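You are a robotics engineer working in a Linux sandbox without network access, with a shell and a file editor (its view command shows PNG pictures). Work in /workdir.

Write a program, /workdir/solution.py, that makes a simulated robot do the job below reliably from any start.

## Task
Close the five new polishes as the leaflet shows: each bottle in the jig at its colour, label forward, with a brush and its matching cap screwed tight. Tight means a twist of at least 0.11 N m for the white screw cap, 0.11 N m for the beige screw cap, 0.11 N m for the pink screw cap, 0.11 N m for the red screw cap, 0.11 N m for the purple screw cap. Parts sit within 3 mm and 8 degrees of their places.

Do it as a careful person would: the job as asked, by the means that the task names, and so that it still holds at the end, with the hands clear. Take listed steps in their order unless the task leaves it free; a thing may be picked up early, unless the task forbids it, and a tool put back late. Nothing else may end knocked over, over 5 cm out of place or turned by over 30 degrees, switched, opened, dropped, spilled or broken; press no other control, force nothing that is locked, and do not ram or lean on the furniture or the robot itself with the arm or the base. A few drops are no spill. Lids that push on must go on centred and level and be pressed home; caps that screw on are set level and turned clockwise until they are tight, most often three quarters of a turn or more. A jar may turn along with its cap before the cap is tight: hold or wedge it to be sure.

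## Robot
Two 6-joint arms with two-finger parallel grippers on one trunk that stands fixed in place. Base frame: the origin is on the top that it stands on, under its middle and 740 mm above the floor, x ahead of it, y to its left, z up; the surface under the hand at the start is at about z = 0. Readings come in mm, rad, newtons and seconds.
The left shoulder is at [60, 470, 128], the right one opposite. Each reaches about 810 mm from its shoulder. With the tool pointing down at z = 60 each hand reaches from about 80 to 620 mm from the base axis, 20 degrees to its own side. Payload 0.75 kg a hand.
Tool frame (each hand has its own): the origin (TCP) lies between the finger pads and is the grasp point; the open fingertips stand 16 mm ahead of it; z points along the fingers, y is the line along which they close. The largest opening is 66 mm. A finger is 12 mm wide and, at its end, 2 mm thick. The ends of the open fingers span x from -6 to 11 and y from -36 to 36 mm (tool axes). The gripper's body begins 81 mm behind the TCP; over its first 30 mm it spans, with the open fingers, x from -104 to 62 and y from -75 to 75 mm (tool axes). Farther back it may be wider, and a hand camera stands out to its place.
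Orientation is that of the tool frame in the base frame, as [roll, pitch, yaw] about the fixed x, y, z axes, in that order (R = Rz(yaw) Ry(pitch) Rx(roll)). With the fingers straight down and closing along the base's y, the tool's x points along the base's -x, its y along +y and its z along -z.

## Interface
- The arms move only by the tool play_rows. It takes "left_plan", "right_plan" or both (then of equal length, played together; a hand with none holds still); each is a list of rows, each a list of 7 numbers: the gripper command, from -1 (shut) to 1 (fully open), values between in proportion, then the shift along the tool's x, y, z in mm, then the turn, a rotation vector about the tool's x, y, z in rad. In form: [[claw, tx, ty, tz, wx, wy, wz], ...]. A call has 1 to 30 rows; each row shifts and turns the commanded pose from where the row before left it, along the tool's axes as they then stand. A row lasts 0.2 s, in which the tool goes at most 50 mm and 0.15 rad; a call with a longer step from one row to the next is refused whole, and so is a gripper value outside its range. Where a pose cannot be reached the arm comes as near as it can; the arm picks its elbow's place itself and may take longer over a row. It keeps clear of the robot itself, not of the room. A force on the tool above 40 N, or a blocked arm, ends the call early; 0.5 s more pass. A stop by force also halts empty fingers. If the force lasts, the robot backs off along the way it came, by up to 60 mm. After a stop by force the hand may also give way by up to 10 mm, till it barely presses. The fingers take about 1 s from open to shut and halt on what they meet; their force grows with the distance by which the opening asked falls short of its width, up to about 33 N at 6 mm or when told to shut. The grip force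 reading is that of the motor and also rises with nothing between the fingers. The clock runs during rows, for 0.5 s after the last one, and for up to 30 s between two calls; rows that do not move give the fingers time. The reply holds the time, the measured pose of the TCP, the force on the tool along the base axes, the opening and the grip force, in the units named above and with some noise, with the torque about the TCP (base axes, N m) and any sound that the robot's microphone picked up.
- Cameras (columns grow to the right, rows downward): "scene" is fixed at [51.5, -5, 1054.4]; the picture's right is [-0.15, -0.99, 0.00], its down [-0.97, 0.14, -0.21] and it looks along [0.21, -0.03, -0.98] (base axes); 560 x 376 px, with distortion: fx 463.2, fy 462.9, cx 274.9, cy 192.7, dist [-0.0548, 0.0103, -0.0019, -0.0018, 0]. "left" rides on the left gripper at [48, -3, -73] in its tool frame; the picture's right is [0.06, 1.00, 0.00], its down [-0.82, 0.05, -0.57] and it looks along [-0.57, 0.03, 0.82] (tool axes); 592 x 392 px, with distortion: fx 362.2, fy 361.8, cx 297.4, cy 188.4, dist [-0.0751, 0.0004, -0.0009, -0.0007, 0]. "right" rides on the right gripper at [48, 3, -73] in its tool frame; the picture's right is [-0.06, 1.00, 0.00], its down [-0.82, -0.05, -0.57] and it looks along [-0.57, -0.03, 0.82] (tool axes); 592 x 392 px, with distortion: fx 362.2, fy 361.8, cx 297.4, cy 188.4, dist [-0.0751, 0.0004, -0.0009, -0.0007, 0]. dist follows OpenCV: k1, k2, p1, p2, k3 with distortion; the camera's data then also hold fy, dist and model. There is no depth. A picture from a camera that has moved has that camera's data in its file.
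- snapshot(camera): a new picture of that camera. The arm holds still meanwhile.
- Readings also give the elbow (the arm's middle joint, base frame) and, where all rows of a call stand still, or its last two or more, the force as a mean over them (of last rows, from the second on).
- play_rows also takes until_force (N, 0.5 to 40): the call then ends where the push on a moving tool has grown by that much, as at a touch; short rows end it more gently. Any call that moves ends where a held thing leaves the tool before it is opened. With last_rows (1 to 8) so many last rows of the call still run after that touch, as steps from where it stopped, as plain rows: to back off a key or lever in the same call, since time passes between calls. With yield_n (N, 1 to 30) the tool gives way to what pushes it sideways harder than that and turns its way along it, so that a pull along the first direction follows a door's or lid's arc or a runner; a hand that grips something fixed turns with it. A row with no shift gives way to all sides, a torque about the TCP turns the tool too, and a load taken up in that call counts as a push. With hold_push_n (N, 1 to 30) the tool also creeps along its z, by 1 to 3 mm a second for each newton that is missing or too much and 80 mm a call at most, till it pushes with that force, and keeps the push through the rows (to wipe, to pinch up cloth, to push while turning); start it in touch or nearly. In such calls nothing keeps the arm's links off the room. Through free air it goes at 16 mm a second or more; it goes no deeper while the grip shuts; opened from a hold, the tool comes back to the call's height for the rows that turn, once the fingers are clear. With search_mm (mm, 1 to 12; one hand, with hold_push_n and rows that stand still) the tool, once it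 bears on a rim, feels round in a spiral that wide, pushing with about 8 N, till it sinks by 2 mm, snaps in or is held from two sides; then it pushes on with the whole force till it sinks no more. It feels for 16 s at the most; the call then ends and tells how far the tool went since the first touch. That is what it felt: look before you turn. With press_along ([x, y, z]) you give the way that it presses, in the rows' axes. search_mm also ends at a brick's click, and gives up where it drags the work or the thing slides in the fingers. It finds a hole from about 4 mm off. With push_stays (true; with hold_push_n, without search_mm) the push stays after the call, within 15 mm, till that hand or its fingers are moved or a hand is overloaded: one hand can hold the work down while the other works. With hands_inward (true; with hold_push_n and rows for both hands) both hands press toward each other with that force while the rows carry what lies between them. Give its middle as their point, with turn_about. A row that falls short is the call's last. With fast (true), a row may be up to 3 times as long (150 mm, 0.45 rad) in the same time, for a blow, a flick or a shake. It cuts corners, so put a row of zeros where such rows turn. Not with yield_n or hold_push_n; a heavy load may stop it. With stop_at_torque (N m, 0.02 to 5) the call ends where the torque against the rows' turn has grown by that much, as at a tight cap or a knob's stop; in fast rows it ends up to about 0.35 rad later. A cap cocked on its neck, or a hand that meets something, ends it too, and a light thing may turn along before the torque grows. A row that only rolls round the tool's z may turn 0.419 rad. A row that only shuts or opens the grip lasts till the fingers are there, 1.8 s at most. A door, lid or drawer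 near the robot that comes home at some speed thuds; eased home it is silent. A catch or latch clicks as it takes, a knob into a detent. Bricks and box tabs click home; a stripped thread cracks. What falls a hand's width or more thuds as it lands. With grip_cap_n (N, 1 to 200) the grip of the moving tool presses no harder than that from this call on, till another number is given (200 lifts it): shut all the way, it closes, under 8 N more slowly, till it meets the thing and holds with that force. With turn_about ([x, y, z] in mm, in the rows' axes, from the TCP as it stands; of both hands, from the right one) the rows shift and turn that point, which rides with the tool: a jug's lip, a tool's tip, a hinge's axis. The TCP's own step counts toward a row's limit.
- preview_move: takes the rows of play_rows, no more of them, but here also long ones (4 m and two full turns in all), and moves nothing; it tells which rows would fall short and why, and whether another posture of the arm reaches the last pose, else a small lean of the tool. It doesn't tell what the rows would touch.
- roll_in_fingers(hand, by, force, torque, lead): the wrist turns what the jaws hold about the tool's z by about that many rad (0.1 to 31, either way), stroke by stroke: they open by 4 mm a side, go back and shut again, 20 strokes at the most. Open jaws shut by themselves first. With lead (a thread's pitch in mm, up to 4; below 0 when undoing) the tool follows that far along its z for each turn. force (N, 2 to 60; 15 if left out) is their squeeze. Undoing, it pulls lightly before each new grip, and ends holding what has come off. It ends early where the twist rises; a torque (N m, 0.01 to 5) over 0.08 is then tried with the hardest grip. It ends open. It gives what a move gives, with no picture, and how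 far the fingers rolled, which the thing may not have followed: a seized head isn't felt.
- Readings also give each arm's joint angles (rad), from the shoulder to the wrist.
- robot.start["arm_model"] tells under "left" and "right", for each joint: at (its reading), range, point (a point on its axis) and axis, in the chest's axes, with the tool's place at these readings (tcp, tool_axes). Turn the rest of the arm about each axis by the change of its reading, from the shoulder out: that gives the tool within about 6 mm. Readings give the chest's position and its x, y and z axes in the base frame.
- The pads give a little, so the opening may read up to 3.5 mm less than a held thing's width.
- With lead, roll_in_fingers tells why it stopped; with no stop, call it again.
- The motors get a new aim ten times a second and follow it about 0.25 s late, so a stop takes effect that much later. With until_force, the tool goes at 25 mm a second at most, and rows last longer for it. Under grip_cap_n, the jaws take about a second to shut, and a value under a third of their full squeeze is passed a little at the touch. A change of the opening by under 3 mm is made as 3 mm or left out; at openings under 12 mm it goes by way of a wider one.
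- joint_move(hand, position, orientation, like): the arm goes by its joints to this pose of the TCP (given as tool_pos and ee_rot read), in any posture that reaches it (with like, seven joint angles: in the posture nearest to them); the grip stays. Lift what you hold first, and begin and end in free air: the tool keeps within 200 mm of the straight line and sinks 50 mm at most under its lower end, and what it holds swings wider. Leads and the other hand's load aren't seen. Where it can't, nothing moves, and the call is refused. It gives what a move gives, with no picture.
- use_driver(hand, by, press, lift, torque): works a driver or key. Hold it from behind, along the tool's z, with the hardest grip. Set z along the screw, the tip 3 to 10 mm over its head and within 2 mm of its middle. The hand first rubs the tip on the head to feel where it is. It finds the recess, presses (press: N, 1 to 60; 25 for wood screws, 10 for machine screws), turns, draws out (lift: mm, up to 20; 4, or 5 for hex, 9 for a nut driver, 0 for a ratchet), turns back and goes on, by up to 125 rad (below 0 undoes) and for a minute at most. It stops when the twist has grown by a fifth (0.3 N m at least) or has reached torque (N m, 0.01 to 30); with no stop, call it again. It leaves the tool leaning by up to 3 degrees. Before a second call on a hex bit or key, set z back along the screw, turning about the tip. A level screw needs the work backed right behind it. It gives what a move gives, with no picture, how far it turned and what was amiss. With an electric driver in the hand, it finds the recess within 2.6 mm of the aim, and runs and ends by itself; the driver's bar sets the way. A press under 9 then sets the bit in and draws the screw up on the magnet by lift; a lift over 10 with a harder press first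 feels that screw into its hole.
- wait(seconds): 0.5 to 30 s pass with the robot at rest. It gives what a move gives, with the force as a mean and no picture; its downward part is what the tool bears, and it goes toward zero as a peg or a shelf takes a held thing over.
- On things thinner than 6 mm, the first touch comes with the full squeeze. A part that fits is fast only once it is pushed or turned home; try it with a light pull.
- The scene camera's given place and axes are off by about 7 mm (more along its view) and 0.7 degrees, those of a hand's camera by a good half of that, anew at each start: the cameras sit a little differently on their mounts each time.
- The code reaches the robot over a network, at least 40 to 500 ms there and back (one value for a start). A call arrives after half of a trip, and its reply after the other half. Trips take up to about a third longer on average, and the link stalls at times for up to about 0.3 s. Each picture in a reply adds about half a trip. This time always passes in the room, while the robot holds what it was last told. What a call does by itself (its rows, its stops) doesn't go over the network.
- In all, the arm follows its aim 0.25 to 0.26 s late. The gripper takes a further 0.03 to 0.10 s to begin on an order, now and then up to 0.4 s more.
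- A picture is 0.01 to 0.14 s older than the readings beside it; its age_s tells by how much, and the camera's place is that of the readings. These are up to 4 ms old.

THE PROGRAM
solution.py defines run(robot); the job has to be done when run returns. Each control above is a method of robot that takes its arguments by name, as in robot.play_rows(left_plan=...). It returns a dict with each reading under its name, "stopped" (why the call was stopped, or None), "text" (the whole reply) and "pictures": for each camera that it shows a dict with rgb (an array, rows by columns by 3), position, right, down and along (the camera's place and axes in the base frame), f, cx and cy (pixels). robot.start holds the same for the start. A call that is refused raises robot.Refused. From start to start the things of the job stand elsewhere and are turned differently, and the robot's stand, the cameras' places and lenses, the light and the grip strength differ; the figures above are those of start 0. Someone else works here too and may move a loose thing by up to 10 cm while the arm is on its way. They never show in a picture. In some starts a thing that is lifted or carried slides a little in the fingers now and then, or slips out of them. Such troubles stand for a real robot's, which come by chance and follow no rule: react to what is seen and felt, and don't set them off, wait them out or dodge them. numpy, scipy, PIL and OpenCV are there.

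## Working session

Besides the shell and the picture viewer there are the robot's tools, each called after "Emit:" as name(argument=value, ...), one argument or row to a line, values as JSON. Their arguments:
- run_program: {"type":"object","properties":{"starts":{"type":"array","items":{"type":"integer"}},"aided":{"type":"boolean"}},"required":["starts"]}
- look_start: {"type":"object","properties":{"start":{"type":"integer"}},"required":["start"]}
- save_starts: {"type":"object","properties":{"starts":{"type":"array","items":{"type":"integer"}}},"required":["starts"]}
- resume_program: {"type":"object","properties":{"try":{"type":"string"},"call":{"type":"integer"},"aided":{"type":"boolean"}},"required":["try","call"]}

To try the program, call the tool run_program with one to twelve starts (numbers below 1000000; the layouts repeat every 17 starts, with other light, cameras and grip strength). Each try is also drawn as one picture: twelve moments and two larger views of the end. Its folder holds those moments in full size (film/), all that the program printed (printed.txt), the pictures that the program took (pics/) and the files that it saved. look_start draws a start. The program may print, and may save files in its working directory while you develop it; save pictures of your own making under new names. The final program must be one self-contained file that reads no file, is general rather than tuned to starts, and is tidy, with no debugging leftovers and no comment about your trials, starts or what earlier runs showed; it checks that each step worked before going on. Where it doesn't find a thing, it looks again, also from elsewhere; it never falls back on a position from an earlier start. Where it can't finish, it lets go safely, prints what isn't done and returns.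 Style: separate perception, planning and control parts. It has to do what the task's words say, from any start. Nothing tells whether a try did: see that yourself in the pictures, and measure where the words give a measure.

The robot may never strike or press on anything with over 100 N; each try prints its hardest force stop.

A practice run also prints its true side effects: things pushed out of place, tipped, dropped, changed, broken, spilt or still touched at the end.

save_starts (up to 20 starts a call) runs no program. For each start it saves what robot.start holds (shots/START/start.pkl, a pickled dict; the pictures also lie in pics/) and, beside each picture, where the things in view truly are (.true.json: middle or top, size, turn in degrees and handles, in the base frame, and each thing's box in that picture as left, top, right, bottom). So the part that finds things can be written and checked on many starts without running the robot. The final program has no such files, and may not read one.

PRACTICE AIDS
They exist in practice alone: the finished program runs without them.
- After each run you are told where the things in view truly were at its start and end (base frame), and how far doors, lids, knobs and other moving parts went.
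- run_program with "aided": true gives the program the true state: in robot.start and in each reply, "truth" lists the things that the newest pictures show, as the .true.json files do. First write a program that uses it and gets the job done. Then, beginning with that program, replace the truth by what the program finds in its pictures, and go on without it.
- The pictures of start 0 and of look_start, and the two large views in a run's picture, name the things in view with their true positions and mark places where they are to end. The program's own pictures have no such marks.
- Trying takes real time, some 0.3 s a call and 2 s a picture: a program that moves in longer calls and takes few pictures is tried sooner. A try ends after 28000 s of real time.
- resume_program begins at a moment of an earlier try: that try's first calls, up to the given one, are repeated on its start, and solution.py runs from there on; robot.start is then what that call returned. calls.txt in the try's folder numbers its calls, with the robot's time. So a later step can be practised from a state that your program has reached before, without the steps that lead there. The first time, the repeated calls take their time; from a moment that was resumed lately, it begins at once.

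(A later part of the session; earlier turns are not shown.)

```bash
sed -n 520,1060p /tmp/final_view.py
```

```text
    points = view.on_level(np.nan_to_num(middles), z)[1:]
    area = stats[1:, cv2.CC_STAT_AREA] / view.scale(points) ** 2
    return points[(area > least) & (area < most)]


def colour_scores(views, points, poses, colour, unseen=0.0):
    """For each pose, the share of these points that show in this colour (one for all, or one for each)."""
    placed, few = apply(poses, points), 0.2 * len(points)
    agree = sum(view.has_colour(placed, colour).sum(1) for view in views)
    return (agree + few * unseen) / (sum(view.shows(placed).sum(1) for view in views) + few)


def row_poses(points, places):
    """Level poses that put two neighbours in a row of places on two of the points."""
    pitch = np.linalg.norm(places[1] - places[0])
    return [shift(*(a + b)[:2] / 2) @ turn(Z, bearing(b - a)) @ shift(*-(p + q)[:2] / 2)
            for a, b in itertools.permutations(points, 2) if abs(np.linalg.norm(b - a) / pitch - 1) < 0.15
            for p, q in zip(places, places[1:])]


def on_table(slide, spin):
    """The prior for a thing that is known to lie flat at its height."""
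    return trust([slide, slide, 0.3, 0.1, 0.1, spin])


def find_jig(view, near=None):
    """The jig in one picture, by its row of coloured dots, trusting the camera's place only roughly."""
    guesses = row_poses(blobs(view, view.mask(*TINTED), DOTS[0, Z], 30, 300), DOTS) + ([] if near is None else [near])
    if not guesses:
        return None
    dots, colours = np.vstack([circle(3, 0, 4) + dot for dot in DOTS[1:]]), np.repeat(TINTED, 4)
    guesses = np.array(guesses)
    scores = edge_scores([view], JIG[::2], guesses, 7) + colour_scores([view], dots, guesses, colours)
    fits = [fit_outline([view], JIG, guesses[i], trust([12, 12, 12, 3, 3, 4]), (7, 5, 3, 2, 1.3, 1))
            for i in np.argsort(-scores)[:3]]
    fits = [fit for fit in fits if fit.quality > 0.6 and fit.shown > 0.35
            and colour_scores([view], dots, fit.pose[None], colours)[0] > 0.4]
    return max(fits, key=lambda fit: fit.quality * (fit.shown + 1), default=None)


def calibrate(sightings, jig):
    """Set the arms' errors so that all sightings (view, jig in the camera's frame, information) agree.

    Returns the jig's pose and each sighting's misfit.
    """
    models = list({view.model: None for view, _, _ in sightings})
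    size = len(ArmModel.SPREAD)
    jitter = np.diag([0.35, 0.35, 0.45, 0.002, 0.002, 0.002]) ** 2
    roots = np.array([np.linalg.cholesky(np.linalg.inv(np.linalg.inv(information + 1e-6 * np.eye(6)) + jitter)).T
                      for _, _, information in sightings])
    q, seen = np.array([view.q for view, _, _ in sightings]), np.array([local for _, local, _ in sightings])

    def level(x):
        return shift(*x[-3:-1]) @ turn(Z, x[-1] / 100)

    def misfits(x):
        cameras = np.zeros_like(seen)
        for i, model in enumerate(models):
            model.set_errors(x[i * size:(i + 1) * size] * ArmModel.SPREAD)
            own = np.array([view.model is model for view, _, _ in sightings])
            cameras[own] = model.camera(q[own])
        return np.einsum("nij,nj->ni", roots, gap(cameras @ seen, level(x)))

    def residuals(x):
        misfit = misfits(x)
        softened = misfit / (1 + (misfit ** 2).sum(1, keepdims=True) / 25) ** 0.35
        return np.r_[softened.ravel(), x[:-3]]

    errors = np.concatenate([model.errors / ArmModel.SPREAD for model in models])
    start = np.r_[errors, jig[:2, 3], 100 * bearing(jig[:3, X])]
    solution = least_squares(residuals, start, max_nfev=30).x
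    return level(solution), np.linalg.norm(misfits(solution), axis=1)


def find_leaflet(views):
    """The leaflet, by its cream sheet and its frames; it may stand anywhere ahead and face the robot more or less."""
    sheet = apply(SHEET, np.column_stack(grid(np.linspace(-195, 195, 14), np.linspace(-145, 40, 8), [0])))
    around = np.column_stack(grid(np.linspace(-240, 240, 13), [-15], [0]))
    around = np.vstack([around, apply(SHEET, np.column_stack(grid([-225, 225], np.linspace(-140, 0, 4), [0])))])
    best = shift(450) @ turn(Z, -np.pi / 2)
    for reaches, count in (((180, 300, 0.7), 15), ((30, 45, 0.1), 9), ((9, 12, 0.03), 7)):
        x, y, yaw = grid(*(np.linspace(-reach, reach, count) for reach in reaches))
        poses = shift(x, y) @ best @ turn(Z, yaw)
        placed = apply(poses, np.vstack([sheet, around]))
        cream = sum(view.shows(placed) * (view.has_colour(placed, WHITE) - 0.5) for view in views)
        scores = cream @ np.r_[np.ones(len(sheet)), np.full(len(around), -2.0)]
        best = poses[np.argmax(scores)]
    poses = fit_outline(views, LEAFLET, best, on_table(10, 3), (7, 4, 2)).pose @ shift(np.arange(-90, 91, 4))
    fit = fit_outline(views, LEAFLET, poses[np.argmax(edge_scores(views, LEAFLET, poses, 7))], on_table(10, 3), (4, 2))
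    return fit.pose if colour_scores(views, sheet, fit.pose[None], WHITE)[0] > 0.4 else None


def find_rack(views):
    """The black rack, by the row of bright brush heads on it."""
    guesses, heads = [], HOLES + [0, 0, 47]
    for view in views:
        spots = cv2.morphologyEx(np.log(view.rgb[..., 1] + 0.02), cv2.MORPH_TOPHAT, np.ones((35, 35))) > 0.55
        guesses += row_poses(blobs(view, spots & ~view.mask(*TINTED), heads[0, Z], 50, 300), heads)
    if not guesses:
        return None
    views = sorted(views, key=lambda view: -view.shows(np.array(guesses)[:, :3, 3]).mean())[:8]
    scores = edge_scores(views, RACK[::2], np.array(guesses), 7, unseen=1.0)
    fits = [fit_outline(views, RACK, guesses[i], on_table(6, 3), (5, 3, 1.5)) for i in np.argsort(-scores)[:3]]
    best = max(fits, key=lambda fit: fit.quality)
    return best.pose if best.quality > 0.4 else None


@dataclass(eq=False)
class Part:
    """A bottle, brush or cap, and what is known of it."""
    kind: Kind
    colour: int
    pose: np.ndarray = None                     # None while it has not been found
    last: np.ndarray = None                     # where it was last seen, while it is missing
    sunk: float = -1.0                          # up to this height it is hidden in what holds it
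    oriented: bool = False                      # whether its label's side, or its mouth's end, is known
    views: list = field(default_factory=list)   # views of it where it is now
    looks: int = 0                              # how many of these were taken from close by
    pocket: int = None                          # where it has been set in
    turned: float = 0.0                         # how far it has been screwed on
    tight: bool = False

    def __str__(self):
        return "brush" if self.kind is BRUSHES else f"{COLOURS[self.colour]} {self.kind.name}"

    @property
    def nested(self):
        return self.sunk > 0 or self.pocket is not None

    @property
    def middle(self):
        """The middle of as much of it as shows."""
        return apply(self.pose, [0, 0, self.mid_height])[0]

    @property
    def mid_height(self):
        return (max(self.sunk, 0) + self.kind.height) / 2

    @property
    def core(self):
        return apply(self.pose, self.kind.core.mean(0))[0]

    @property
    def outline(self):
        return self.kind.outline[self.kind.outline[:, Z] > self.sunk]


def silhouette(view, part, pose):
    return cv2.convexHull(view.project(apply(pose, part.outline[::3, POINT])).astype(np.int32))


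def cover(view, part, pose):
    """The part's silhouette in pixels that show, the share of them in its colour, and that share just around it."""
    hull, pace = silhouette(view, part, pose), int(np.clip(2 * view.scale(pose[:3, 3]), 2, 10))
    inside, near, far = (np.zeros(view.free.shape, np.uint8) for _ in range(3))
    for mask, width in ((inside, 1), (near, 2 * pace), (far, 5 * pace)):
        cv2.polylines(cv2.fillConvexPoly(mask, hull, 1), [hull], True, 1, width)
    inside, ring, match = (inside & view.free) > 0, (far & ~near & view.free) > 0, view.mask(part.colour)
    return inside.sum(), (match & inside).sum() / (inside.sum() + 1), (match & ring).sum() / (ring.sum() + 1)


def evenness(view, points):
    """From 0 to 1, how nearly these points show in one shade."""
    shades = view.sample(view.lab, view.project(points)) * View.LAB_UNIT
    return np.clip(2 - np.linalg.norm(shades.std(0)) / 2.5, 0, 1)


def likeness(views, part, fit):
    """How much the pictures look like the part at the fitted pose: near 1 for the part itself, under 0.5 for none."""
    if part.kind is BRUSHES and part.pocket is not None:    # an empty neck has much the same outline, but no plain top
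        top = apply(fit.pose, BRUSH_TOP)
        return (fit.quality + 0.15) * np.mean([evenness(view, top) for view in views if view.shows(top).all()] or [0])
    if part.kind is BRUSHES:
        aside = [view for view in views if part.sunk < 0 and unit(view.eye - fit.pose[:3, 3]) @ fit.pose[:3, Z] < 0.975]
        dark, pale = (float(np.squeeze(colour_scores(aside, points, fit.pose[None], colour, unseen=1.0)))
                      for points, colour in ((BRUSHES.core, BLACK), (STEM, PALE)))
        return (fit.quality + 0.15) * min(1.0, dark / 0.5) * min(1.0, pale / 0.85, fit.shown / 0.4)
    area, fill, spill = np.array([cover(view, part, fit.pose) for view in views]).T
    fill, spill = (area @ share / (area.sum() + 1) for share in (fill, spill))
    return (fit.quality + 0.3 * fill - spill * (part.sunk < 0)) * min(1.0, fill / 0.25, fit.shown / 0.4)


def best_views(views, point, count):
    """The sharpest few views that show the neighbourhood of a point."""
    around = point + circle(14, 0, 8)
    worth = [view.shows(around).mean() ** 3 * view.scale(point) for view in views]
    return [views[i] for i in np.argsort(worth)[::-1][:count] if worth[i] > 0.1]


def fit_about(views, part, pose, height, prior, spreads):
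    """Fit a part, the prior applying to the point at this height on its axis."""
    centred = part.outline - np.r_[0, 0, height, np.zeros(10)]
    fit = fit_outline(views, centred, pose @ shift(z=height), prior, spreads)
    fit.pose = fit.pose @ shift(z=-height)
    return fit


def is_upright(pose):
    return abs(pose[Z, Z]) > 0.95


def refit(views, part, pose, slide=3.0, rise=1.5, tilt=0.2):
    """A part's pose and likeness, by a pose that may be off by about slide, rise and tilt (degrees)."""
    prior = trust([slide, slide, rise, tilt, tilt, 8])
    if not part.kind.square:
        prior += trust([np.inf] * 5 + [0.2], pose[:3, :3])
    fit = fit_about(views, part, pose, part.mid_height, prior, (3, 2, 1.3, 1))
    return fit.pose, likeness(views, part, fit)


def best_first(pairs):
    return sorted(pairs, key=lambda pair: -pair[1])


def colouring(views, part, poses):
    """For each pose, from 0 to 1, how well the colours there suit the part."""
    scores = colour_scores(views, part.kind.core, poses, part.colour)
    return scores * colour_scores(views, STEM, poses, PALE) ** 2 if part.kind is BRUSHES else scores


def rough_scores(views, part, poses):
    """A quick measure of how much the pictures look like the part at each pose."""
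    return edge_scores(views, part.outline[::3], poses, 3, unseen=0.3) + 0.3 * colouring(views, part, poses)


def wander(views, part, pose, spread, count=250):
    """The most likely pose about a guess, found by random steps of this spread (angles in degrees) that narrow."""
    random, centre = np.random.default_rng(0), shift(*part.kind.core.mean(0))
    best = (pose @ centre)[None]
    for scale in 0.65 ** np.arange(6):
        steps = scale * np.r_[spread[:3], np.radians(spread[3:])] * random.normal(size=(count, 6))
        trials = np.concatenate([best, nudge(best[random.integers(len(best), size=count)], steps)])
        best = trials[np.argsort(-rough_scores(views, part, trials @ inverse(centre)))[:10]]
    return best[0] @ inverse(centre)


def rest_poses(kind, rest, level, eye, points, yaws):
    """Poses of a part that rests in this way on a level, its core on the ray from the eye through one of the points."""
    (tilt, height), (index, yaw) = rest, grid(range(len(points)), yaws)
    poses = shift(z=level + height) @ turn(Z, yaw) @ turn(Y, np.radians(tilt)) @ inverse(kind.middle)
    cores, rays = apply(poses, kind.core.mean(0))[:, 0], points[index] - eye
    return shift(*(eye + rays * (cores[:, Z:] - eye[Z]) / rays[:, Z:] - cores).T) @ poses


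def fit_resting(views, part, point, levels):
    """The best few poses and likenesses of a part that rests on one of the levels, near the point in the first view."""
    kind, guesses = part.kind, []
    around = point + min(kind.width / 2, 9) * np.column_stack(grid(np.linspace(-1, 1, 7), np.linspace(-1, 1, 7), [0]))
    for rest, level in itertools.product(kind.rests, levels):
        span = 2 * np.pi if rest[0] else np.pi / 2 if kind.square else 0.1
        yaws = np.arange(0, span, np.pi / (36 if kind is BRUSHES else 12))
        poses = rest_poses(kind, rest, level, views[0].eye, around, yaws)
        poses = poses[np.argsort(-colouring(views, part, poses))[:max(49, len(poses) // 4)]]
        scores = rough_scores(views, part, poses)
        guesses.append((poses[np.argmax(scores)], scores.max()))
    return best_first(refit(views, part, pose) for pose, _ in best_first(guesses)[:4])


def fit_leaning(views, part, guess):
    """The pose and likeness of a part that may lean on something; one that nearly stands is taken to stand."""
    pose, like = refit(views, part, wander(views, part, guess, [4, 4, 7, 25, 25, 25]), rise=3, tilt=6)
    if abs(pose[Z, Z]) < 0.985:
        return pose, like
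    upright = nudge(pose @ part.kind.middle, np.r_[0, 0, 0, np.cross(pose[:3, Z], UP) * np.sign(pose[Z, Z])])
    return refit(views, part, upright @ inverse(part.kind.middle))


def fit_loose(views, part, levels):
    """The pose and likeness of a loose part that is known only roughly, by two views or more."""
    fits = fit_resting(views, part, part.core, levels)
    if len(views) > 1 and fits[0][1] < part.kind.likeness + 0.15:
        pose, like = best_first(fit_leaning(views, part, guess) for guess, _ in fits)[0]
        if like > fits[0][1] + 0.1:
            return pose, like
    return fits[0]


def colour_spots(views, part, is_open_ground):
    """Places on open ground where the part's colour shows as it would on the part."""
    def seen_in(view):
        if part.kind is BRUSHES:
            return bristle_spots(view, part)
        return blobs(view, view.mask(part.colour), 20.0, 170, 2600)

    points = np.array([point for view in views for point in seen_in(view) if is_open_ground(point, view.eye)])
    spots = []
    for point in points:
        if all(np.linalg.norm(point - spot) > 14 for spot in spots):
            near = points[np.linalg.norm(points - point, axis=1) < 14]
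            spots.append(point if part.kind is BRUSHES else np.median(near, 0))
    return spots


def bristle_spots(view, brush):
    """The dark spots from which something like a brush extends, the most likely first."""
    rows, columns = np.nonzero(view.mask(BLACK)[::3, ::3])
    if not len(rows):
        return np.zeros((0, 3))
    points = view.on_level(3 * np.c_[columns, rows], 6.0)
    points = points[np.unique(np.round(points / 4), axis=0, return_index=True)[1]]
    worth = np.zeros(len(points))
    for rest in BRUSHES.rests:
        yaws = np.arange(0, 6.28 if rest[0] else 0.1, np.pi / 18)
        poses = rest_poses(BRUSHES, rest, BOARD_TOP / 2, view.eye, points, yaws)
        scores = edge_scores([view], brush.outline[::9], poses, 5, unseen=0.5) * colouring([view], brush, poses)
        worth = np.maximum(worth, scores.reshape(len(points), -1).max(1))
    return points[np.argsort(-worth)[:np.count_nonzero(worth > 0.03)]]


def fit_held(view, part, hold, margin):
    """The pose in the tool frame of a part that was held like this, and whether it has slid.

    It counts as having slid where another pose fits the picture better by the margin.
    """
    def merit(fit):
        points, colours = BRISTLES_ON_STEM
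        bristles = colour_scores([view], points, fit.pose[None], colours, 0.8)[0] if part.kind is BRUSHES else 0.0
        return fit.quality + 0.4 * bristles

    height = part.kind.pinches[0][0]
    prior = trust([1.0, 0.5, 1.0, 0.3, 0.7, 0.3], view.tool[:3, :3])
    pinch = hold @ shift(z=height)
    x, z, pitch = grid(np.arange(-6, 6.1, 1.0), np.arange(-6, 10.1, 1.0), np.radians(np.arange(-30, 30.1, 2.5)))
    slid = view.tool @ shift(x + pinch[X, 3], pinch[Y, 3], z + pinch[Z, 3]) @ turn(Y, pitch)
    slid = slid @ make_pose(hold[:3, :3], [0, 0, 0]) @ shift(z=-height)
    scores = edge_scores([view], part.outline[::4], slid, 3)
    kept, *others = (fit_about([view], part, guess, height, prior, (4, 3, 2, 1.3))
                     for guess in [view.tool @ hold, *slid[np.argsort(-scores)[:3]]])
    best = max(others, key=merit)
    fit = best if merit(best) > merit(kept) + margin else kept
    return inverse(view.tool) @ fit.pose, fit is best


def unhidden(eye, points, obstacles):
    """Whether no obstacle lies between the eye and any of the points."""
    rays = points[:, None] + unit(eye - points)[:, None] * np.arange(4, 110, 4)[:, None]
    return all(distance(rays, obstacle).min() > 0 for obstacle in obstacles)


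def sharpness(eye, face):
    """Pixels for each mm, about, of a flat face (a pose with z pointing out of it) where it is most foreshortened."""
    way = eye - face[:3, 3]
    return 362 * (way @ face[:3, Z]) / (way ** 2).sum(-1)


def label_evidence(view, face):
    """Above zero where a bottle's face shows a grey label with dark lines of text, below zero where it is blank."""
    def blur(image, across, down):
        return cv2.GaussianBlur(image, (0, 0), across, sigmaY=down)

    def detail(image):
        return blur(image, 1.2, 1.2) - blur(image, 5, 5)

    x, y = np.meshgrid(np.arange(-15, 15.1, 0.5), np.arange(16, -18.1, -0.5))
    label = sum(shade * ((np.abs(x) < half_x) & (np.abs(y - row) < half_y))
                for shade, half_x, half_y, row in LABEL_PRINT)
    pixels = view.project(apply(face, np.c_[x.ravel(), y.ravel(), 0 * x.ravel()])).reshape(*x.shape, 2)
    red, green, blue = np.moveaxis(np.log(view.sample(view.rgb, pixels) + 0.02), -1, 0)
    match = cv2.matchTemplate(detail(red)[16:49, 8:53], detail(blur(label.astype(np.float32), 1, 1))[22:43, 12:49],
                              cv2.TM_CCOEFF_NORMED).max()
    tint = np.linalg.norm((np.stack([red, blue]) - green)[:, 24:42, 18:43].mean((1, 2)) - view.table_tint[:2])
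    lines = np.abs(blur(green, 3, 1) - blur(green, 3, 3))[20:46, 18:43].mean()
    return 2 + 4.5 * match + np.log([lines + 0.003, tint + 0.1, sharpness(view.eye, face)]) @ [3.6, -4.3, -4.5]


def mouth_evidence(view, face):
    """Above zero where a cap's end shows a dark hole, below zero where it is closed."""
    def light(*radii):
        points = apply(face, np.vstack([circle(radius, 0) for radius in radii]))
        return np.median(np.log(view.sample(view.rgb, view.project(points)).sum(1) + 0.03))

    return (light(8.3, 9) - light(1.5, 3, 4.5) - 0.22) / 0.1


def telling_faces(part):
    """The poses that a part might have for all that its outline tells, each with the face that would then be marked."""
    if part.kind is BOTTLES:
        return [(pose, pose @ LABEL) for pose in part.pose @ turn(Z, np.arange(4) * np.pi / 2)]
    return [(pose, pose @ turn(X, np.pi)) for pose in (part.pose, part.pose @ shift(z=CAPS.height) @ turn(Y, np.pi))]


def legibility(part, eye, face, obstacles):
    """From 0 to 1, how well the mark on a face can be made out from there."""
    least = 0.4 if part.kind is BOTTLES else 0.25
    share = np.clip((sharpness(eye, face) - least) / 0.3, 0, 1)
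    return share if share > 0 and unhidden(eye, apply(face, rectangle(7, 6, 0)), obstacles) else 0.0


def face_evidence(part, views, obstacles):
    """For each telling face, what the views say for (+) or against (-) its bearing the label or the mouth."""
    read = label_evidence if part.kind is BOTTLES else mouth_evidence
    evidence = []
    for _, face in telling_faces(part):
        weights = [(view, legibility(part, view.eye, face, obstacles)) for view in views
                   if view.shows(apply(face, rectangle(12, 11, 0, 5))).all()]
        evidence.append(sum(weight * np.clip(read(view, face), -1.6, 1.6) for view, weight in weights if weight))
    return np.clip(evidence, -2, 3)


# ======================================================================================================================
# Planning: room to move
# ======================================================================================================================

def spheres(radius, xs, ys, zs):
    return np.column_stack(grid(xs, ys, zs, [radius]))


def finger_points(opening, side, step=5.0):
    """Points along the four long edges of one finger, in the tool frame, section by section."""
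    zs = np.r_[np.arange(FINGER[0, 0], -10, -step), np.arange(-10, FINGER[-1, 0] - 1, -2 * step)]
    x0, x1, inner, outer = (np.interp(-zs, -FINGER[:, 0], FINGER[:, i]) for i in range(1, 5))
    return np.stack([np.c_[x, side * (opening / 2 + y), zs] for x in (x0, x1) for y in (inner, outer)], 1)


def hand_spheres(opening):
    """The gripper as spheres (x, y, z, radius) in the tool frame; the bulky parts carry a safety margin."""
    edges = np.vstack([finger_points(opening, side) for side in (-1, 1)])
    fingers = np.vstack([edges.reshape(-1, 3), ((edges[:, :2] + edges[:, 2:]) / 2).reshape(-1, 3)])
    return np.vstack([
        np.c_[fingers, np.clip(-0.06 * fingers[:, Z], 0, 3)],
        spheres(19, [-19, 13], np.linspace(-62, 62, 7), [-87]),                # rail
        spheres(14, [32, 48], [0], [-78]),                                     # camera
        spheres(16, [-96], [-14, 14], [-104, -118]),                           # box on the back of the hand
        spheres(18, [-74, -50], [-12, 12], [-120]),
        spheres(48, [0], [0], [-140, -170, -200])])                            # wrist


def box(pose, size, centre=(0, 0, 0), rounding=0.0):
    """An obstacle: a box about a centre in the frame pose, its upright edges rounded."""
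    return inverse(pose @ shift(*centre)), np.array(size) / 2 - [rounding, rounding, 0], rounding


def column(x, y, radius, height):
    return box(shift(x, y), (2 * radius, 2 * radius, 2 * height), rounding=radius)


def distance(points, obstacle):
    to_box, half, rounding = obstacle
    excess = np.abs(points @ to_box[:3, :3].T + to_box[:3, 3]) - half
    flat = np.hypot(np.maximum(excess[..., X], 0), np.maximum(excess[..., Y], 0))
    flat += np.minimum(np.maximum(excess[..., X], excess[..., Y]), 0) - rounding
    height = excess[..., Z]
    return np.hypot(np.maximum(flat, 0), np.maximum(height, 0)) + np.minimum(np.maximum(flat, height), 0)


def clearance(model, tools, body, obstacles, enough=20.0):
    """For each tool pose, the least distance of the body's spheres and the forearm from table and obstacles.

    It is negative for a pose that the arm cannot take.
    """
    q = model.joints(tools)
    result = np.full(len(tools), -99.0)
    reached = joint_room(q) > -0.03
    if reached.any():
        forearm = spheres(42, [0], [0], np.linspace(0, FOREARM - 40, 6))
        points = np.concatenate([apply(tools[reached], body[:, :3]),
                                 apply(model.links(q[reached])[0], forearm[:, :3])], 1)
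        radii = np.r_[body[:, 3], forearm[:, 3]]
        room = np.minimum((points[..., Z] - radii).min(1), enough)
        middle = points.mean(0)
        scatter = np.linalg.norm(points - middle, axis=2).max(0) + radii
        for obstacle in obstacles:
            near = distance(middle, obstacle) < scatter + enough
            if near.any():
                room = np.minimum(room, (distance(points[:, near], obstacle) - radii[near]).min(1))
        result[reached] = room
    return result


def line(start, goal, step):
    """Poses after start on the straight way to goal."""
    change = gap(goal, start)
    count = int(max(1, np.ceil(np.linalg.norm(change[:3]) / step), np.ceil(np.linalg.norm(change[3:]) / 0.1)))
    return np.array([nudge(start, change * (i + 1) / count) for i in range(count)])


def raised(model, tools, height):
    """Tool poses this much higher on a hand's way down: plumb or, beside the arm's base, along the fingers."""
    beside = np.linalg.norm(tools[..., :2, 3] - SHOULDER[model.hand][:2], axis=-1, keepdims=True) < 160
    aside = beside * tools[..., :2, Z] / np.minimum(tools[..., Z:3, Z], -0.5)
    return shift(height * aside[..., X], height * aside[..., Y], height) @ tools


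def sweep(model, a, b, step):
    """Tool poses on the way from the joint angles a to b, along which every joint turns evenly."""
    fine = model.tool(np.linspace(a, b, 21))
    change = gap(fine[1:], fine[:-1])
    pace = np.maximum(np.linalg.norm(change[:, :3], axis=1) / step, np.linalg.norm(change[:, 3:], axis=1) / 0.12)
    return model.tool(np.linspace(a, b, int(np.ceil(20 * pace.max() + 1e-6)) + 1)[1:])


def route(model, start, goal, body, obstacles, step=35.0):
    """A free way between two tool poses, as low and direct as it can be; None if there is none.

    Where needed the hand rises, draws in toward its shoulder, and swings aside, away from the robot's mast.
    """
    def lifted(pose, height, inward):
        back = inward * unit((SHOULDER[model.hand] - pose[:3, 3]) * [1, 1, 0])
        return shift(*back[:2], max(0.0, height - pose[Z, 3])) @ pose

    def way(first, second, aside, pace):
        a, b = model.joints(first), model.joints(second)
        swing = aside * np.sign(SHOULDER[model.hand][Y]) * np.eye(6)[0]
        corners = [a, a + swing, b + swing, b] if aside else [a, b]
        legs = [sweep(model, before, after, pace) for before, after in zip(corners, corners[1:])]
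        up, down = ([] if np.allclose(*ends) else [line(*ends, pace)] for ends in ((start, first), (second, goal)))
        return np.concatenate(up + legs + down)

    needed = np.clip(clearance(model, np.array([start, goal]), body, obstacles).min() - 1, -20, 10)
    for aside, inward, height in itertools.product((0, 0.35, 0.7), (0, 50, 120), (0, 110, 140, 170, 210, 260)):
        ends = np.array([lifted(start, height, inward), lifted(goal, height, inward)])
        if joint_room(model.joints(ends)).min() > -0.03:
            if clearance(model, way(*ends, aside, 10.0), body, obstacles).min() > needed:
                return way(*ends, aside, step)
    return None


def viewpoints(model, target, headings, leans, ranges, row=-0.12):
    """Tool poses from which the camera sees the target from a distance, a little above the picture's middle."""
    heading, lean, far = grid(headings, leans, ranges)
    seen = apply(model.lens, far[:, None] * unit(np.array([0, row, 1.0])))
    return shift(*target) @ attitude(heading, lean) @ shift(*-seen.T)


# ======================================================================================================================
# Planning: the scene, grips and moves
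# ======================================================================================================================

TIP, PAD = FINGER[0, 0], 3.2    # z of the fingertips and x of their middle, in the tool frame
LEEWAY = 9.0                    # how much wider than a part the fingers open
STANDOFF = 45.0                 # how far above a grip the hand arrives and leaves
SAG = 25.0                      # the most by which an outstretched arm arrives too low, and some room
BASES = {hand: column(*SHOULDER[hand][:2], 104, 82) for hand in HANDS}
ROBOT = [column(0, 0, 50, 50), column(0, 0, 40, 100), column(0, 0, 21, 1100), *BASES.values(),
         *(column(*SHOULDER[hand][:2], 55, 180) for hand in HANDS)]


class Scene:
    """Where the things are, as far as that is known."""

    def __init__(self):
```

```bash
sed -n 1060,1560p /tmp/final_view.py
```

```text
    def __init__(self):
        self.jig = self.rack = self.leaflet = None
        self.mapped = False
        self.bottles, self.caps = ([Part(kind, colour) for colour in range(5)] for kind in (BOTTLES, CAPS))
        self.brushes = [Part(BRUSHES, BLACK, oriented=True) for _ in range(5)]
        self.no_room = []       # ground that is not bare table

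    @property
    def parts(self):
        return self.bottles + self.brushes + self.caps

    def seat(self, kind, pocket, turned=0.0):
        """The pose of a part that has been set in its place and, if it is a cap, screwed on by this angle."""
        screwed = min(THREAD_PITCH * turned / (2 * np.pi), THREAD_LENGTH)
        return self.jig @ shift(*POCKETS[pocket, :2], kind.seat - screwed)

    def lacking(self, pocket):
        """The kind of part that is next to be put in or tightened at a pocket; None once its polish is closed."""
        filled = [part.kind for part in self.parts if part.pocket == pocket and (part.tight or part.kind is not CAPS)]
        return next((kind for kind in (BOTTLES, BRUSHES, CAPS) if kind not in filled), None)

    def nests(self, part):
        """A missing part as it would be in each free hole or place that it may have fallen into."""
        kind = part.kind
        pockets = [i for i in range(5) if self.lacking(i) is kind and (kind is not CAPS or i == part.colour)]
        places = [(self.seat(kind, i, part.turned), None if kind is BOTTLES else i) for i in pockets]
        if kind is BRUSHES:
            places += [(self.rack @ shift(*hole), None) for hole in HOLES]
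        taken = [other.pose[:3, 3] for other in self.parts if other.kind is kind and other.pose is not None]
        return [Part(kind, part.colour, pose, sunk=kind.sunk, pocket=pocket) for pose, pocket in places
                if all(np.linalg.norm(pose[:3, 3] - other) > 15 for other in taken)]

    def levels(self, kind, point):
        """The heights of what a part may rest on near a point."""
        tops = [(self.jig, JIG_SIZE)]
        if kind is BRUSHES:
            tops += [(self.rack, RACK_SIZE), (self.jig, [*JIG_SIZE[:2], BOTTLES.seat + BOTTLES.height])]
        return [0.0, BOARD_TOP] + [size[Z] for pose, size in tops if distance(point * [1, 1, 0], box(pose, size)) < 25]

    def stand(self):
        """The leaflet on its stand or, until that has been found, all the space that it could fill."""
        if self.leaflet is None:
            return box(shift(400) @ turn(Z, -np.pi / 2) @ turn(X, np.radians(54)), (700, 340, 200), (0, 170, -100))
        return box(self.leaflet @ SHEET, (*SHEET_SIZE + [30, 10], 200), (0, 0, -95))

    def furniture(self):
        right_end = -530 if self.rack is None else self.rack[Y, 3] - 355
        beyond_the_ends = [box(shift(690, right_end - 200), (1000, 400, 2000)), box(shift(y=805), (2000, 400, 2000))]
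        things = ROBOT + [self.stand()] + beyond_the_ends
        if self.jig is not None:
            things.append(box(self.jig, JIG_SIZE, (0, 0, JIG_SIZE[Z] / 2)))
        if self.rack is not None:
            things.append(box(self.rack, RACK_SIZE, (0, 0, RACK_SIZE[Z] / 2)))
            things.append(box(self.rack, BOARD_SIZE * [1, 1, 2], BOARD_MIDDLE, 10))
        return things

    def bodies(self, *left_out):
        return [box(part.pose, (2 * half, 2 * half, top - foot), (0, 0, (foot + top) / 2), 4.5 if half == 14 else half)
                for part in self.parts if part.pose is not None and part not in left_out
                for half, foot, top in part.kind.sections]

    def obstacles(self, *left_out):
        """All that a hand must keep clear of; until the parts have been mapped, all the space they could fill."""
        unknown = [] if self.mapped else [box(shift(), (1200, 1400, 140))]
        return self.furniture() + self.bodies(*left_out) + unknown

    def has_room(self, part, *rivals):
        """Whether a part could be where it is thought to be without standing in something else."""
        axis = apply(part.pose, np.linspace(2, part.kind.height - 2, 8)[:, None] * UP)
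        room = min(distance(axis, obstacle).min() for obstacle in self.furniture() + self.bodies(part, *rivals))
        taken = any(np.linalg.norm(other.middle - part.middle) < 8 for other in self.parts
                    if other.pose is not None and other.kind is part.kind and other is not part and other not in rivals)
        return not taken and (part.nested or room > part.kind.width / 2 - 12)

    def is_open_ground(self, point, eye):
        """Whether a part could lie there: on the table, not in the robot, and not hidden by the leaflet."""
        along, behind, _ = apply(inverse(self.leaflet), point)[0]
        return (-60 < point[X] < 600 and abs(point[Y]) < 620
                and not (behind > -8 and abs(along) < SHEET_SIZE[X] / 2 + 15)
                and distance(np.linspace(point, eye, 40), self.stand()).min() > 0
                and min(distance(point, obstacle) for obstacle in ROBOT) > 0)

    def free_spots(self, part, count=6):
        """Well spread places on the bare table with the most room around them."""
        points = np.column_stack(grid(np.arange(90, 400, 20), np.arange(-380, 381, 20), [2.0]))
        room = np.min([distance(points, obstacle) for obstacle in self.obstacles(part) + self.no_room], 0)
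        worth = np.minimum(room, 75) - 0.03 * np.abs(points[:, Y]) - 0.03 * np.abs(points[:, X] - 230)
        spots = []
        for i in np.argsort(-worth):
            apart = all(np.linalg.norm(points[i] - spot) > 90 for spot in spots)
            if room[i] > 32 and apart and self.is_open_ground(points[i], points[i] + 200 * UP):
                spots.append(points[i])
        return spots[:count]


def held_spheres(kind, hold):
    """A held part as spheres in the tool frame."""
    rows = [[0, 0, z, half * (1.25 if half == 14 else 1)] for half, foot, top in kind.sections
            for z in np.linspace(foot + 0.7 * half, top - 0.7 * half, 4)]
    return np.c_[apply(hold, np.array(rows)[:, :3]), np.array(rows)[:, 3]]


@dataclass(frozen=True)
class Style:
    """A way to take a part: by its "sides", "ends" or "stem", the fingers opening wider than that by the leeway."""
    kind: Kind
    by: str = "sides"
    leeway: float = LEEWAY

    @property
    def width(self):
        return {"sides": self.kind.width, "ends": self.kind.height, "stem": STEM_WIDTH}[self.by]

    @property
    def opening(self):
        return self.width + self.leeway

    def grips(self):
        """Tool poses in the part's frame, and how much each is disliked; with little leeway, also off its middle."""
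        kind, cramped, dislike = self.kind, self.leeway < LEEWAY, 0.07 * (LEEWAY - self.leeway)
        if self.by == "ends":
            asides = [-5, 0, 5] if cramped else [0]
            side, flip, depth, aside = grid(np.arange(0, 6.28, np.pi / 18), [0, np.pi], [7, 5], asides)
            poses = kind.middle @ turn(Z, side) @ turn(X, np.pi / 2) @ turn(Z, flip)
            return poses @ shift(aside - PAD, 0, depth - TIP), dislike + 0.05 * (10 - depth) + 0.02 * np.abs(aside)
        pinches = np.array(STEM_PINCHES if self.by == "stem" else kind.pinches + cramped * kind.end_pinches)
        sides = np.arange(4 if kind.square else 1) * np.pi / 2
        side, lean, choice = grid(sides, np.radians(kind.leans), range(len(pinches)))
        height, depth = pinches[choice].T
        if self.by == "stem":
            dislike += 0.2 + 0.06 * choice ** 2
        else:
            dislike += 0.35 * np.where(choice < len(kind.pinches), choice, 0.5)
        dislike += np.clip(-lean, 0, 0.4) * (1 if kind is BRUSHES else 0.1)     # the camera then misses the lower end
        return shift(z=height) @ attitude(side, lean) @ shift(-PAD, 0, depth - TIP), dislike


def twins(kind, pose):
    """The poses that come to the same; for a part that lies, only those that let the fingers close about level."""
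    if kind.square:
        return pose[None]
    if is_upright(pose):
        return pose @ turn(Z, np.arange(0, 6.28, np.pi / 12))
    return pose @ turn(Z, bearing(pose[Z]) + np.add(*grid([0, np.pi], np.radians([0, -12, 12, -24, 24]))))


def ease(model, tools, opening, obstacles):
    """How easily an arm works at these tool poses and on the way down to them: up to 3, or -inf where it cannot."""
    flat = tools.reshape(-1, 4, 4)
    body = hand_spheres(opening)
    result = np.full(len(flat), -np.inf)
    room = np.min([joint_room(model.joints(raised(model, flat, height))) for height in (0, STANDOFF + 20)], 0)
    able = np.flatnonzero((room > 0.07) & (apply(flat, body[-20:, :3])[..., Z].min(1) > 15))
    low = clearance(model, flat[able], body, obstacles, 4)
    able, low = able[low > 0.8], low[low > 0.8]
    above = np.min([clearance(model, raised(model, flat[able], height), body, obstacles, 8)
                    for height in (8, 22, STANDOFF)], 0)
    value = np.minimum(low / 3, 1) + above / 8 + np.minimum(room[able] / 0.3, 1)
    lean = np.arccos(np.clip(-flat[able, Z, Z], -1, 1))
    value -= 0.6 * lean + 1.5 * np.maximum(lean - 0.9, 0) + 1.5 * np.abs(flat[able, Z, Y])
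    for height in (0, STANDOFF):        # the robot keeps clear of its base by its own readings
        as_read = forward(model.hand, model.joints(raised(model, flat[able], height)))[1]
        spare = (distance(apply(as_read, body[:, :3]), BASES[model.hand]) - body[:, 3]).min(1, initial=24)
        value -= (24 - spare) / 20 + np.maximum(14 - spare, 0) / 8
    for mishap in model.mishaps:
        value -= np.exp(-((gap(flat[able], mishap) / [25, 25, 25, 0.3, 0.3, 0.3]) ** 2).sum(1))
    result[able] = np.where(above > 0.8, value, -np.inf)
    return result.reshape(tools.shape[:-2])


@dataclass
class Move:
    """One hand takes a part with this grip (its pose in the part's frame) and sets it at the goal."""
    model: ArmModel
    part: Part
    style: Style
    grip: np.ndarray
    twin: np.ndarray    # the twin of the part's frame, in that frame, to which the grip is squared
    goal: np.ndarray
    pocket: int         # None where the part is only laid down, to be taken anew
    worth: float


class Planner:
    """Finds how a part, taken in one style, gets to a goal."""

    def __init__(self, models, scene, part, style):
        self.models, self.scene, self.part, self.style = models, scene, part, style
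        self.grips, self.dislike = style.grips()
        self.obstacles = scene.obstacles(part)
        lowest = apply(part.pose, part.kind.outline[:, POINT])[:, Z].min()
        if BOARD_TOP / 2 < lowest < 1.5 * BOARD_TOP and part.kind is not CAPS and part.sunk < 0:
            self.obstacles.append(column(*part.middle[:2], 45, BOARD_TOP))
        below = [level for level in scene.levels(part.kind, part.middle) if level < lowest + 2.5]
        too_low = max([level + 0.3 - lowest for level in below] + [0])
        self.taking = {model: self.rate(model, shift(z=too_low) @ part.pose) for model in models}

    def rate(self, model, pose, among=None):
        """The ease of each grip (columns) on each twin (rows) of a pose; only grips among the given ones are rated."""
        poses = twins(self.part.kind, pose)
        among = np.ones(len(self.grips), bool) if among is None else among
        result = np.full((len(poses), len(self.grips)), -np.inf)
        if among.any():
            result[:, among] = ease(model, poses[:, None] @ self.grips[among], self.style.opening, self.obstacles)
        return result

    def worth(self, first, second):
        first, second = first.max(0), second.max(0)
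        return 0.6 * np.minimum(first, second) + 0.2 * (first + second) - self.dislike

    def move(self, goal, pocket):
        """The best single move to the goal, or None."""
        moves = []
        for model, taking in self.taking.items():
            worth = self.worth(taking, self.rate(model, goal, np.isfinite(taking.max(0))))
            best = np.argmax(worth)
            if np.isfinite(worth[best]):
                twin = inverse(self.part.pose) @ twins(self.part.kind, self.part.pose)[np.argmax(taking[:, best])]
                grip = twin @ self.grips[best]
                moves.append(Move(model, self.part, self.style, grip, twin, goal, pocket, worth[best]))
        return max(moves, key=lambda move: move.worth, default=None)

    def stopovers(self, goal):
        """Poses on the bare table, each with the worth of the best move from there to the goal."""
        setting = {model: self.rate(model, goal) for model in self.models}
        return best_first((rest, max(self.worth(self.rate(model, rest, np.isfinite(there.max(0))), there).max()
                                     for model, there in setting.items()))
                          for rest in table_rests(self.scene, self.part, self.part.kind.steady))

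    def detour(self, stopovers):
        """The best move to one of the stopovers, worth no more than the move that is to follow; or None."""
        best = None
        for rest, onward in stopovers:
            if onward <= (best.worth if best else -np.inf):
                break
            move = self.move(rest, None)
            if move and (best is None or move.worth > best.worth):
                best, move.worth = move, min(move.worth, onward)
        return best


def plan(models, scene, parts, pocket):
    """The best next move that brings one of these parts toward a pocket, or None.

    A part goes by way of the open table where no grip suits both ends, where it lies in a tight spot, and where it is
    not known which way round it is.
    """
    def merit(move):
        return move.worth - 0.5 * (move.pocket is None)

    kind = parts[0].kind
    goal = scene.seat(kind, pocket)
    planners = [Planner(models, scene, part, Style(kind)) for part in parts]
    moves = [planner.move(goal, pocket) for planner in planners if planner.part.oriented]
    for planner in planners[:2]:
        if not any(move and move.worth > 1.85 for move in moves):
            stopovers = planner.stopovers(goal)
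            moves.append(planner.detour(stopovers))
            if max(taking.max() for taking in planner.taking.values()) < 1.5:
                anywhere = [(rest, max(onward, 1.5)) for rest, onward in stopovers]
                ways = ["sides"] if is_upright(planner.part.pose) else ["sides", "stem" if kind is BRUSHES else "ends"]
                moves += [Planner(models, scene, planner.part, Style(kind, by, leeway)).detour(anywhere)
                          for by in ways for leeway in (LEEWAY, LEEWAY / 2)]
    return max(filter(None, moves), key=merit, default=None)


def table_rests(scene, part, ways):
    """Poses in which a part may be put down on the bare table, in the first few of the ways in which it can rest."""
    for spot, (tilt, height) in itertools.product(scene.free_spots(part), part.kind.rests[:ways]):
        yaws = np.arange(0, 6.28, np.pi / 6) if tilt or part.kind.square else [0.0]
        for yaw, roll in itertools.product(yaws, np.arange(4 if tilt and part.kind.square else 1) * np.pi / 2):
            middle = shift(*spot[:2], height) @ turn(Z, yaw) @ turn(Y, np.radians(tilt)) @ turn(Z, roll)
            yield middle @ inverse(part.kind.middle)


def screwing_sweep(model, cap, opening, obstacles):
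    """An upright tool pose on the cap and the widest turn of the wrist that is free from there; None if none is."""
    q = model.joints(cap @ shift(z=CAPS.height - 5) @ attitude(0.0, 0.0))
    if np.isnan(q).any():
        return None, 0.0
    angles = np.linspace(-2.8, 2.8, 57)
    tools = model.tool(np.c_[np.tile(q[:5], (len(angles), 1)), angles])
    body = hand_spheres(opening)
    free = np.min([clearance(model, shift(z=height) @ tools, body, obstacles) for height in (-7, 0, 25)], 0) > 3
    runs = [list(run) for is_free, run in itertools.groupby(range(len(angles)), lambda i: free[i]) if is_free]
    if not runs:
        return None, 0.0
    run = max(runs, key=len)
    return tools[run[0]], angles[run[-1]] - angles[run[0]]


# ======================================================================================================================
# Control: one arm
# ======================================================================================================================

class Setback(Exception):
    """A step did not go as planned; the job looks again and tries anew."""


class Arm:
    """Moves one hand to true poses, making up for the friction in its joints."""

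    LONGEST_ROW = (49.0, 0.148)                                     # its shift and its turn
    STIR = np.array([0.001, 0.003, 0.002, 0.002, 0.002, 0.003])     # smaller steps do not count as a joint's motion
    LEEWAYS = np.array([0.2, 0.2, 1.2, 0.014, 0.014, 0.014])        # shifts and turns that count alike in steering
    TOUCH = 7.0                                                     # N; friction alone reads as less than this

    def __init__(self, robot, hand):
        self.robot, self.hand, self.reply = robot, hand, robot.start
        self.model = ArmModel(hand, inverse(self.read_pose()) @ camera_pose(robot.start["pictures"][hand]))
        self.aim = self.q               # where the joints are told to be
        self.trend = np.zeros(6)        # the way each joint went last
        self.driven = np.zeros(6, bool)
        self.width = self.opening

    def read_pose(self):
        axes = Rotation.from_euler("xyz", self.reply[self.hand + "_ee_rot"]).as_matrix()
        return make_pose(axes, self.reply[self.hand + "_tool_pos"])

    @property
    def q(self):
        return backward(self.hand, self.read_pose())

    @property
    def pose(self):
        return self.model.tool(self.q)

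    @property
    def opening(self):
        return self.reply[self.hand + "_opening"]

    @property
    def push(self):
        """The force in N with which the hand presses down."""
        return self.reply.get(self.hand + "_mean force", self.reply[self.hand + "_force"])[Z]

    @property
    def twist(self):
        """The torque in N m that the wrist exerts about the tool's axis."""
        return -float(np.dot(self.reply[self.hand + "_moment"], self.read_pose()[:3, Z]))

    def play(self, steps, rest=0, **options):
        """Play rows (shift and turn in the tool's axes) and some still ones; return why they stopped, if they did."""
        claw = float(np.clip(self.width / 33 - 1, -1, 1))
        rows = [[claw, *map(float, step)] for step in list(steps) + [np.zeros(6)] * rest]
        for first in range(0, len(rows), 30):
            try:
                self.reply = self.robot.play_rows(**{self.hand + "_plan": rows[first:first + 30]}, **options)
            except self.robot.Refused as refusal:
                self.aim = self.q
                raise Setback(f"a move was refused: {refusal}") from None
            if self.reply["stopped"] or "out of reach" in self.reply["text"]:
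                self.aim = self.q
                return self.reply["stopped"] or "out of reach"
        return None

    def command(self, aims, rest):
        """Send the joints' aims through these values, the first of which is the present one."""
        poses = forward(self.hand, np.array(aims))[1]
        steps = gap(inverse(poses[:-1]) @ poses[1:], np.eye(4))
        parts = np.ceil((np.linalg.norm(steps.reshape(-1, 2, 3), axis=2) / self.LONGEST_ROW).max(1))
        if parts.max() > 1:
            finer = [np.linspace(a, b, int(max(n, 1)) + 1)[1:] for a, b, n in zip(aims, aims[1:], parts)]
            return self.command([aims[0], *np.vstack(finer)], rest)
        self.aim = aims[-1]
        stopped = self.play(steps, rest)
        if stopped:
            raise Setback(f"the {self.hand} arm was stopped: {stopped}")

    def drive(self, targets, rest):
        """Go through joint angles, each joint's aim leading it by as much as its friction takes."""
        if np.isnan(targets).any():
            raise Setback("a pose is out of reach")
        before, aims = self.q, [self.aim]
        lead, self.driven = self.aim - before, np.zeros(6, bool)
        for q in targets:
            moves = np.abs(q - before) > self.STIR
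            self.trend, before = np.where(moves, np.sign(q - before), self.trend), np.where(moves, q, before)
            self.driven |= moves
            lead = np.where(self.driven, self.trend * slack(q), lead)
            aims.append(q + lead)
        self.command(aims, rest)

    def learn(self):
        """After a move through free air, take what friction does not explain for an offset of the joints."""
        q = self.q
        lead = self.aim - q
        self.aim = q + np.clip(lead + 0.7 * self.driven * (self.trend * slack(q) - lead), -slack(q), slack(q))

    def follow(self, path, rest=2):
        """Go through true tool poses in free air."""
        self.drive(self.model.joints(np.asarray(path)), rest)
        self.learn()

    def steer(self, goal, point):
        """Step toward a goal so that a point of the tool gets to its place.

        Shoulder and elbow are hard to reverse by a known amount, so a slight tilt of the wrist is preferred to that.
        """
        q, exact = self.q, self.model.joints(goal)
        if not np.isnan(exact).any():
            effect = gap(self.model.tool(exact + 1e-4 * np.eye(6)) @ shift(*point), goal @ shift(*point)) / 1e-4
            effect, heavy = effect.T / self.LEEWAYS[:, None], self.trend * [0, 1, 1, 0, 0, 0]
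            bounds = np.where(heavy > 0, 0, -1), np.where(heavy < 0, 0, 1)
            onward = lsq_linear(effect, effect @ (exact - q), bounds, "bvls")
            if onward.cost < 1.0:
                exact = q + onward.x
        self.drive([exact], rest=2)

    def offset(self, goal, point):
        """Where a point of the tool is, from its place in the goal."""
        return (apply(self.pose, point) - apply(goal, point))[0]

    def centre(self, goal, point, within):
        """Without changing its height, bring a point of the tool over its place in the goal."""
        level = raised(self.model, goal, self.offset(goal, point)[Z])
        for tries in range(5):
            offset = self.offset(level, point)
            if np.hypot(*offset[:2]) < within * (1 + tries / 5):
                break
            self.steer(level, point)
            self.learn()

    def descend(self, goal, point, until=0.0, step=6.0, give=9.0):
        """Lower a point of the tool straight toward its place till it is this high over it; return its height.

        It ends early where the hand is borne: where it presses, or lags behind its aim by more than give.
        """
        level = height = self.offset(goal, point)[Z]
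        while height > until + 0.9 and height - level < (2.5 if self.push > self.TOUCH else give):
            asked = max((height - until) / np.ceil((height - until) / step), 2)
            level -= asked
            self.steer(raised(self.model, goal, level), point)
            before, height = height, self.offset(goal, point)[Z]
            if before - height > asked / 2 and self.push < self.TOUCH:
                self.learn()
                level = height
        return height

    def feel(self):
        """Press down lightly and feel round in a small spiral till what is held sinks in."""
        self.play([], rest=2, hold_push_n=3, search_mm=3, press_along=(-UP @ self.read_pose()[:3, :3]).tolist())
        self.aim = self.q

    def relax(self):
        """Stop pressing on whatever the hand touches."""
        self.command([self.aim, self.q], rest=2)

    def rise(self, height):
        """Go up, as far as the arm reaches."""
        path = line(self.pose, raised(self.model, self.pose, height), 10)
        reached = np.cumprod(joint_room(self.model.joints(path)) > -0.01).astype(bool)
        if reached.any():
            self.follow(path[reached])

    def jaws(self, width):
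        if abs(width - self.width) > 0.5:
            self.width = width
            self.play([], rest=4)

    def snap(self):
        return View(self.robot.snapshot(camera=self.hand)["pictures"][self.hand], self.model, self.opening)

    def roll(self, angle, step, lead=0.0, rest=0, **options):
        """Turn about the tool's axis alone, advancing by the lead for each turn."""
        count = max(1, int(np.ceil(abs(angle) / step)))
        row = np.array([0, 0, lead / (2 * np.pi), 0, 0, 1]) * angle / count
        self.aim = backward(self.hand, forward(self.hand, self.aim)[1] @ shift(z=row[Z] * count) @ turn(Z, angle))
        return self.play([row] * count, rest, **options)


# ======================================================================================================================
# Control: moving about and looking
# ======================================================================================================================

OVER_ALL = box(shift(), (1200, 1400, 124))      # the space that loose parts may fill


class Robot:
    """Both arms, of which one works while the other waits at its side."""

    def __init__(self, robot, scene):
        self.scene = scene
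        self.arms = [Arm(robot, hand) for hand in HANDS]
        self.waiting = set()

    def arm_of(self, model):
        return next(arm for arm in self.arms if arm.model is model)

    def nearest_first(self, point):
        return sorted(self.arms, key=lambda arm: np.linalg.norm(point[:2] - SHOULDER[arm.hand][:2]))

    def go(self, arm, goal, load=np.zeros((0, 4))):
        """Move a hand through free air, with the spheres of what it holds."""
        body = np.vstack([hand_spheres(max(arm.opening, arm.width)), load])
        path = route(arm.model, arm.pose, goal, body, self.scene.obstacles())
        if path is None:
            raise Setback(f"the {arm.hand} arm finds no free way")
        self.waiting.discard(arm)
        arm.follow(path, rest=3)
```

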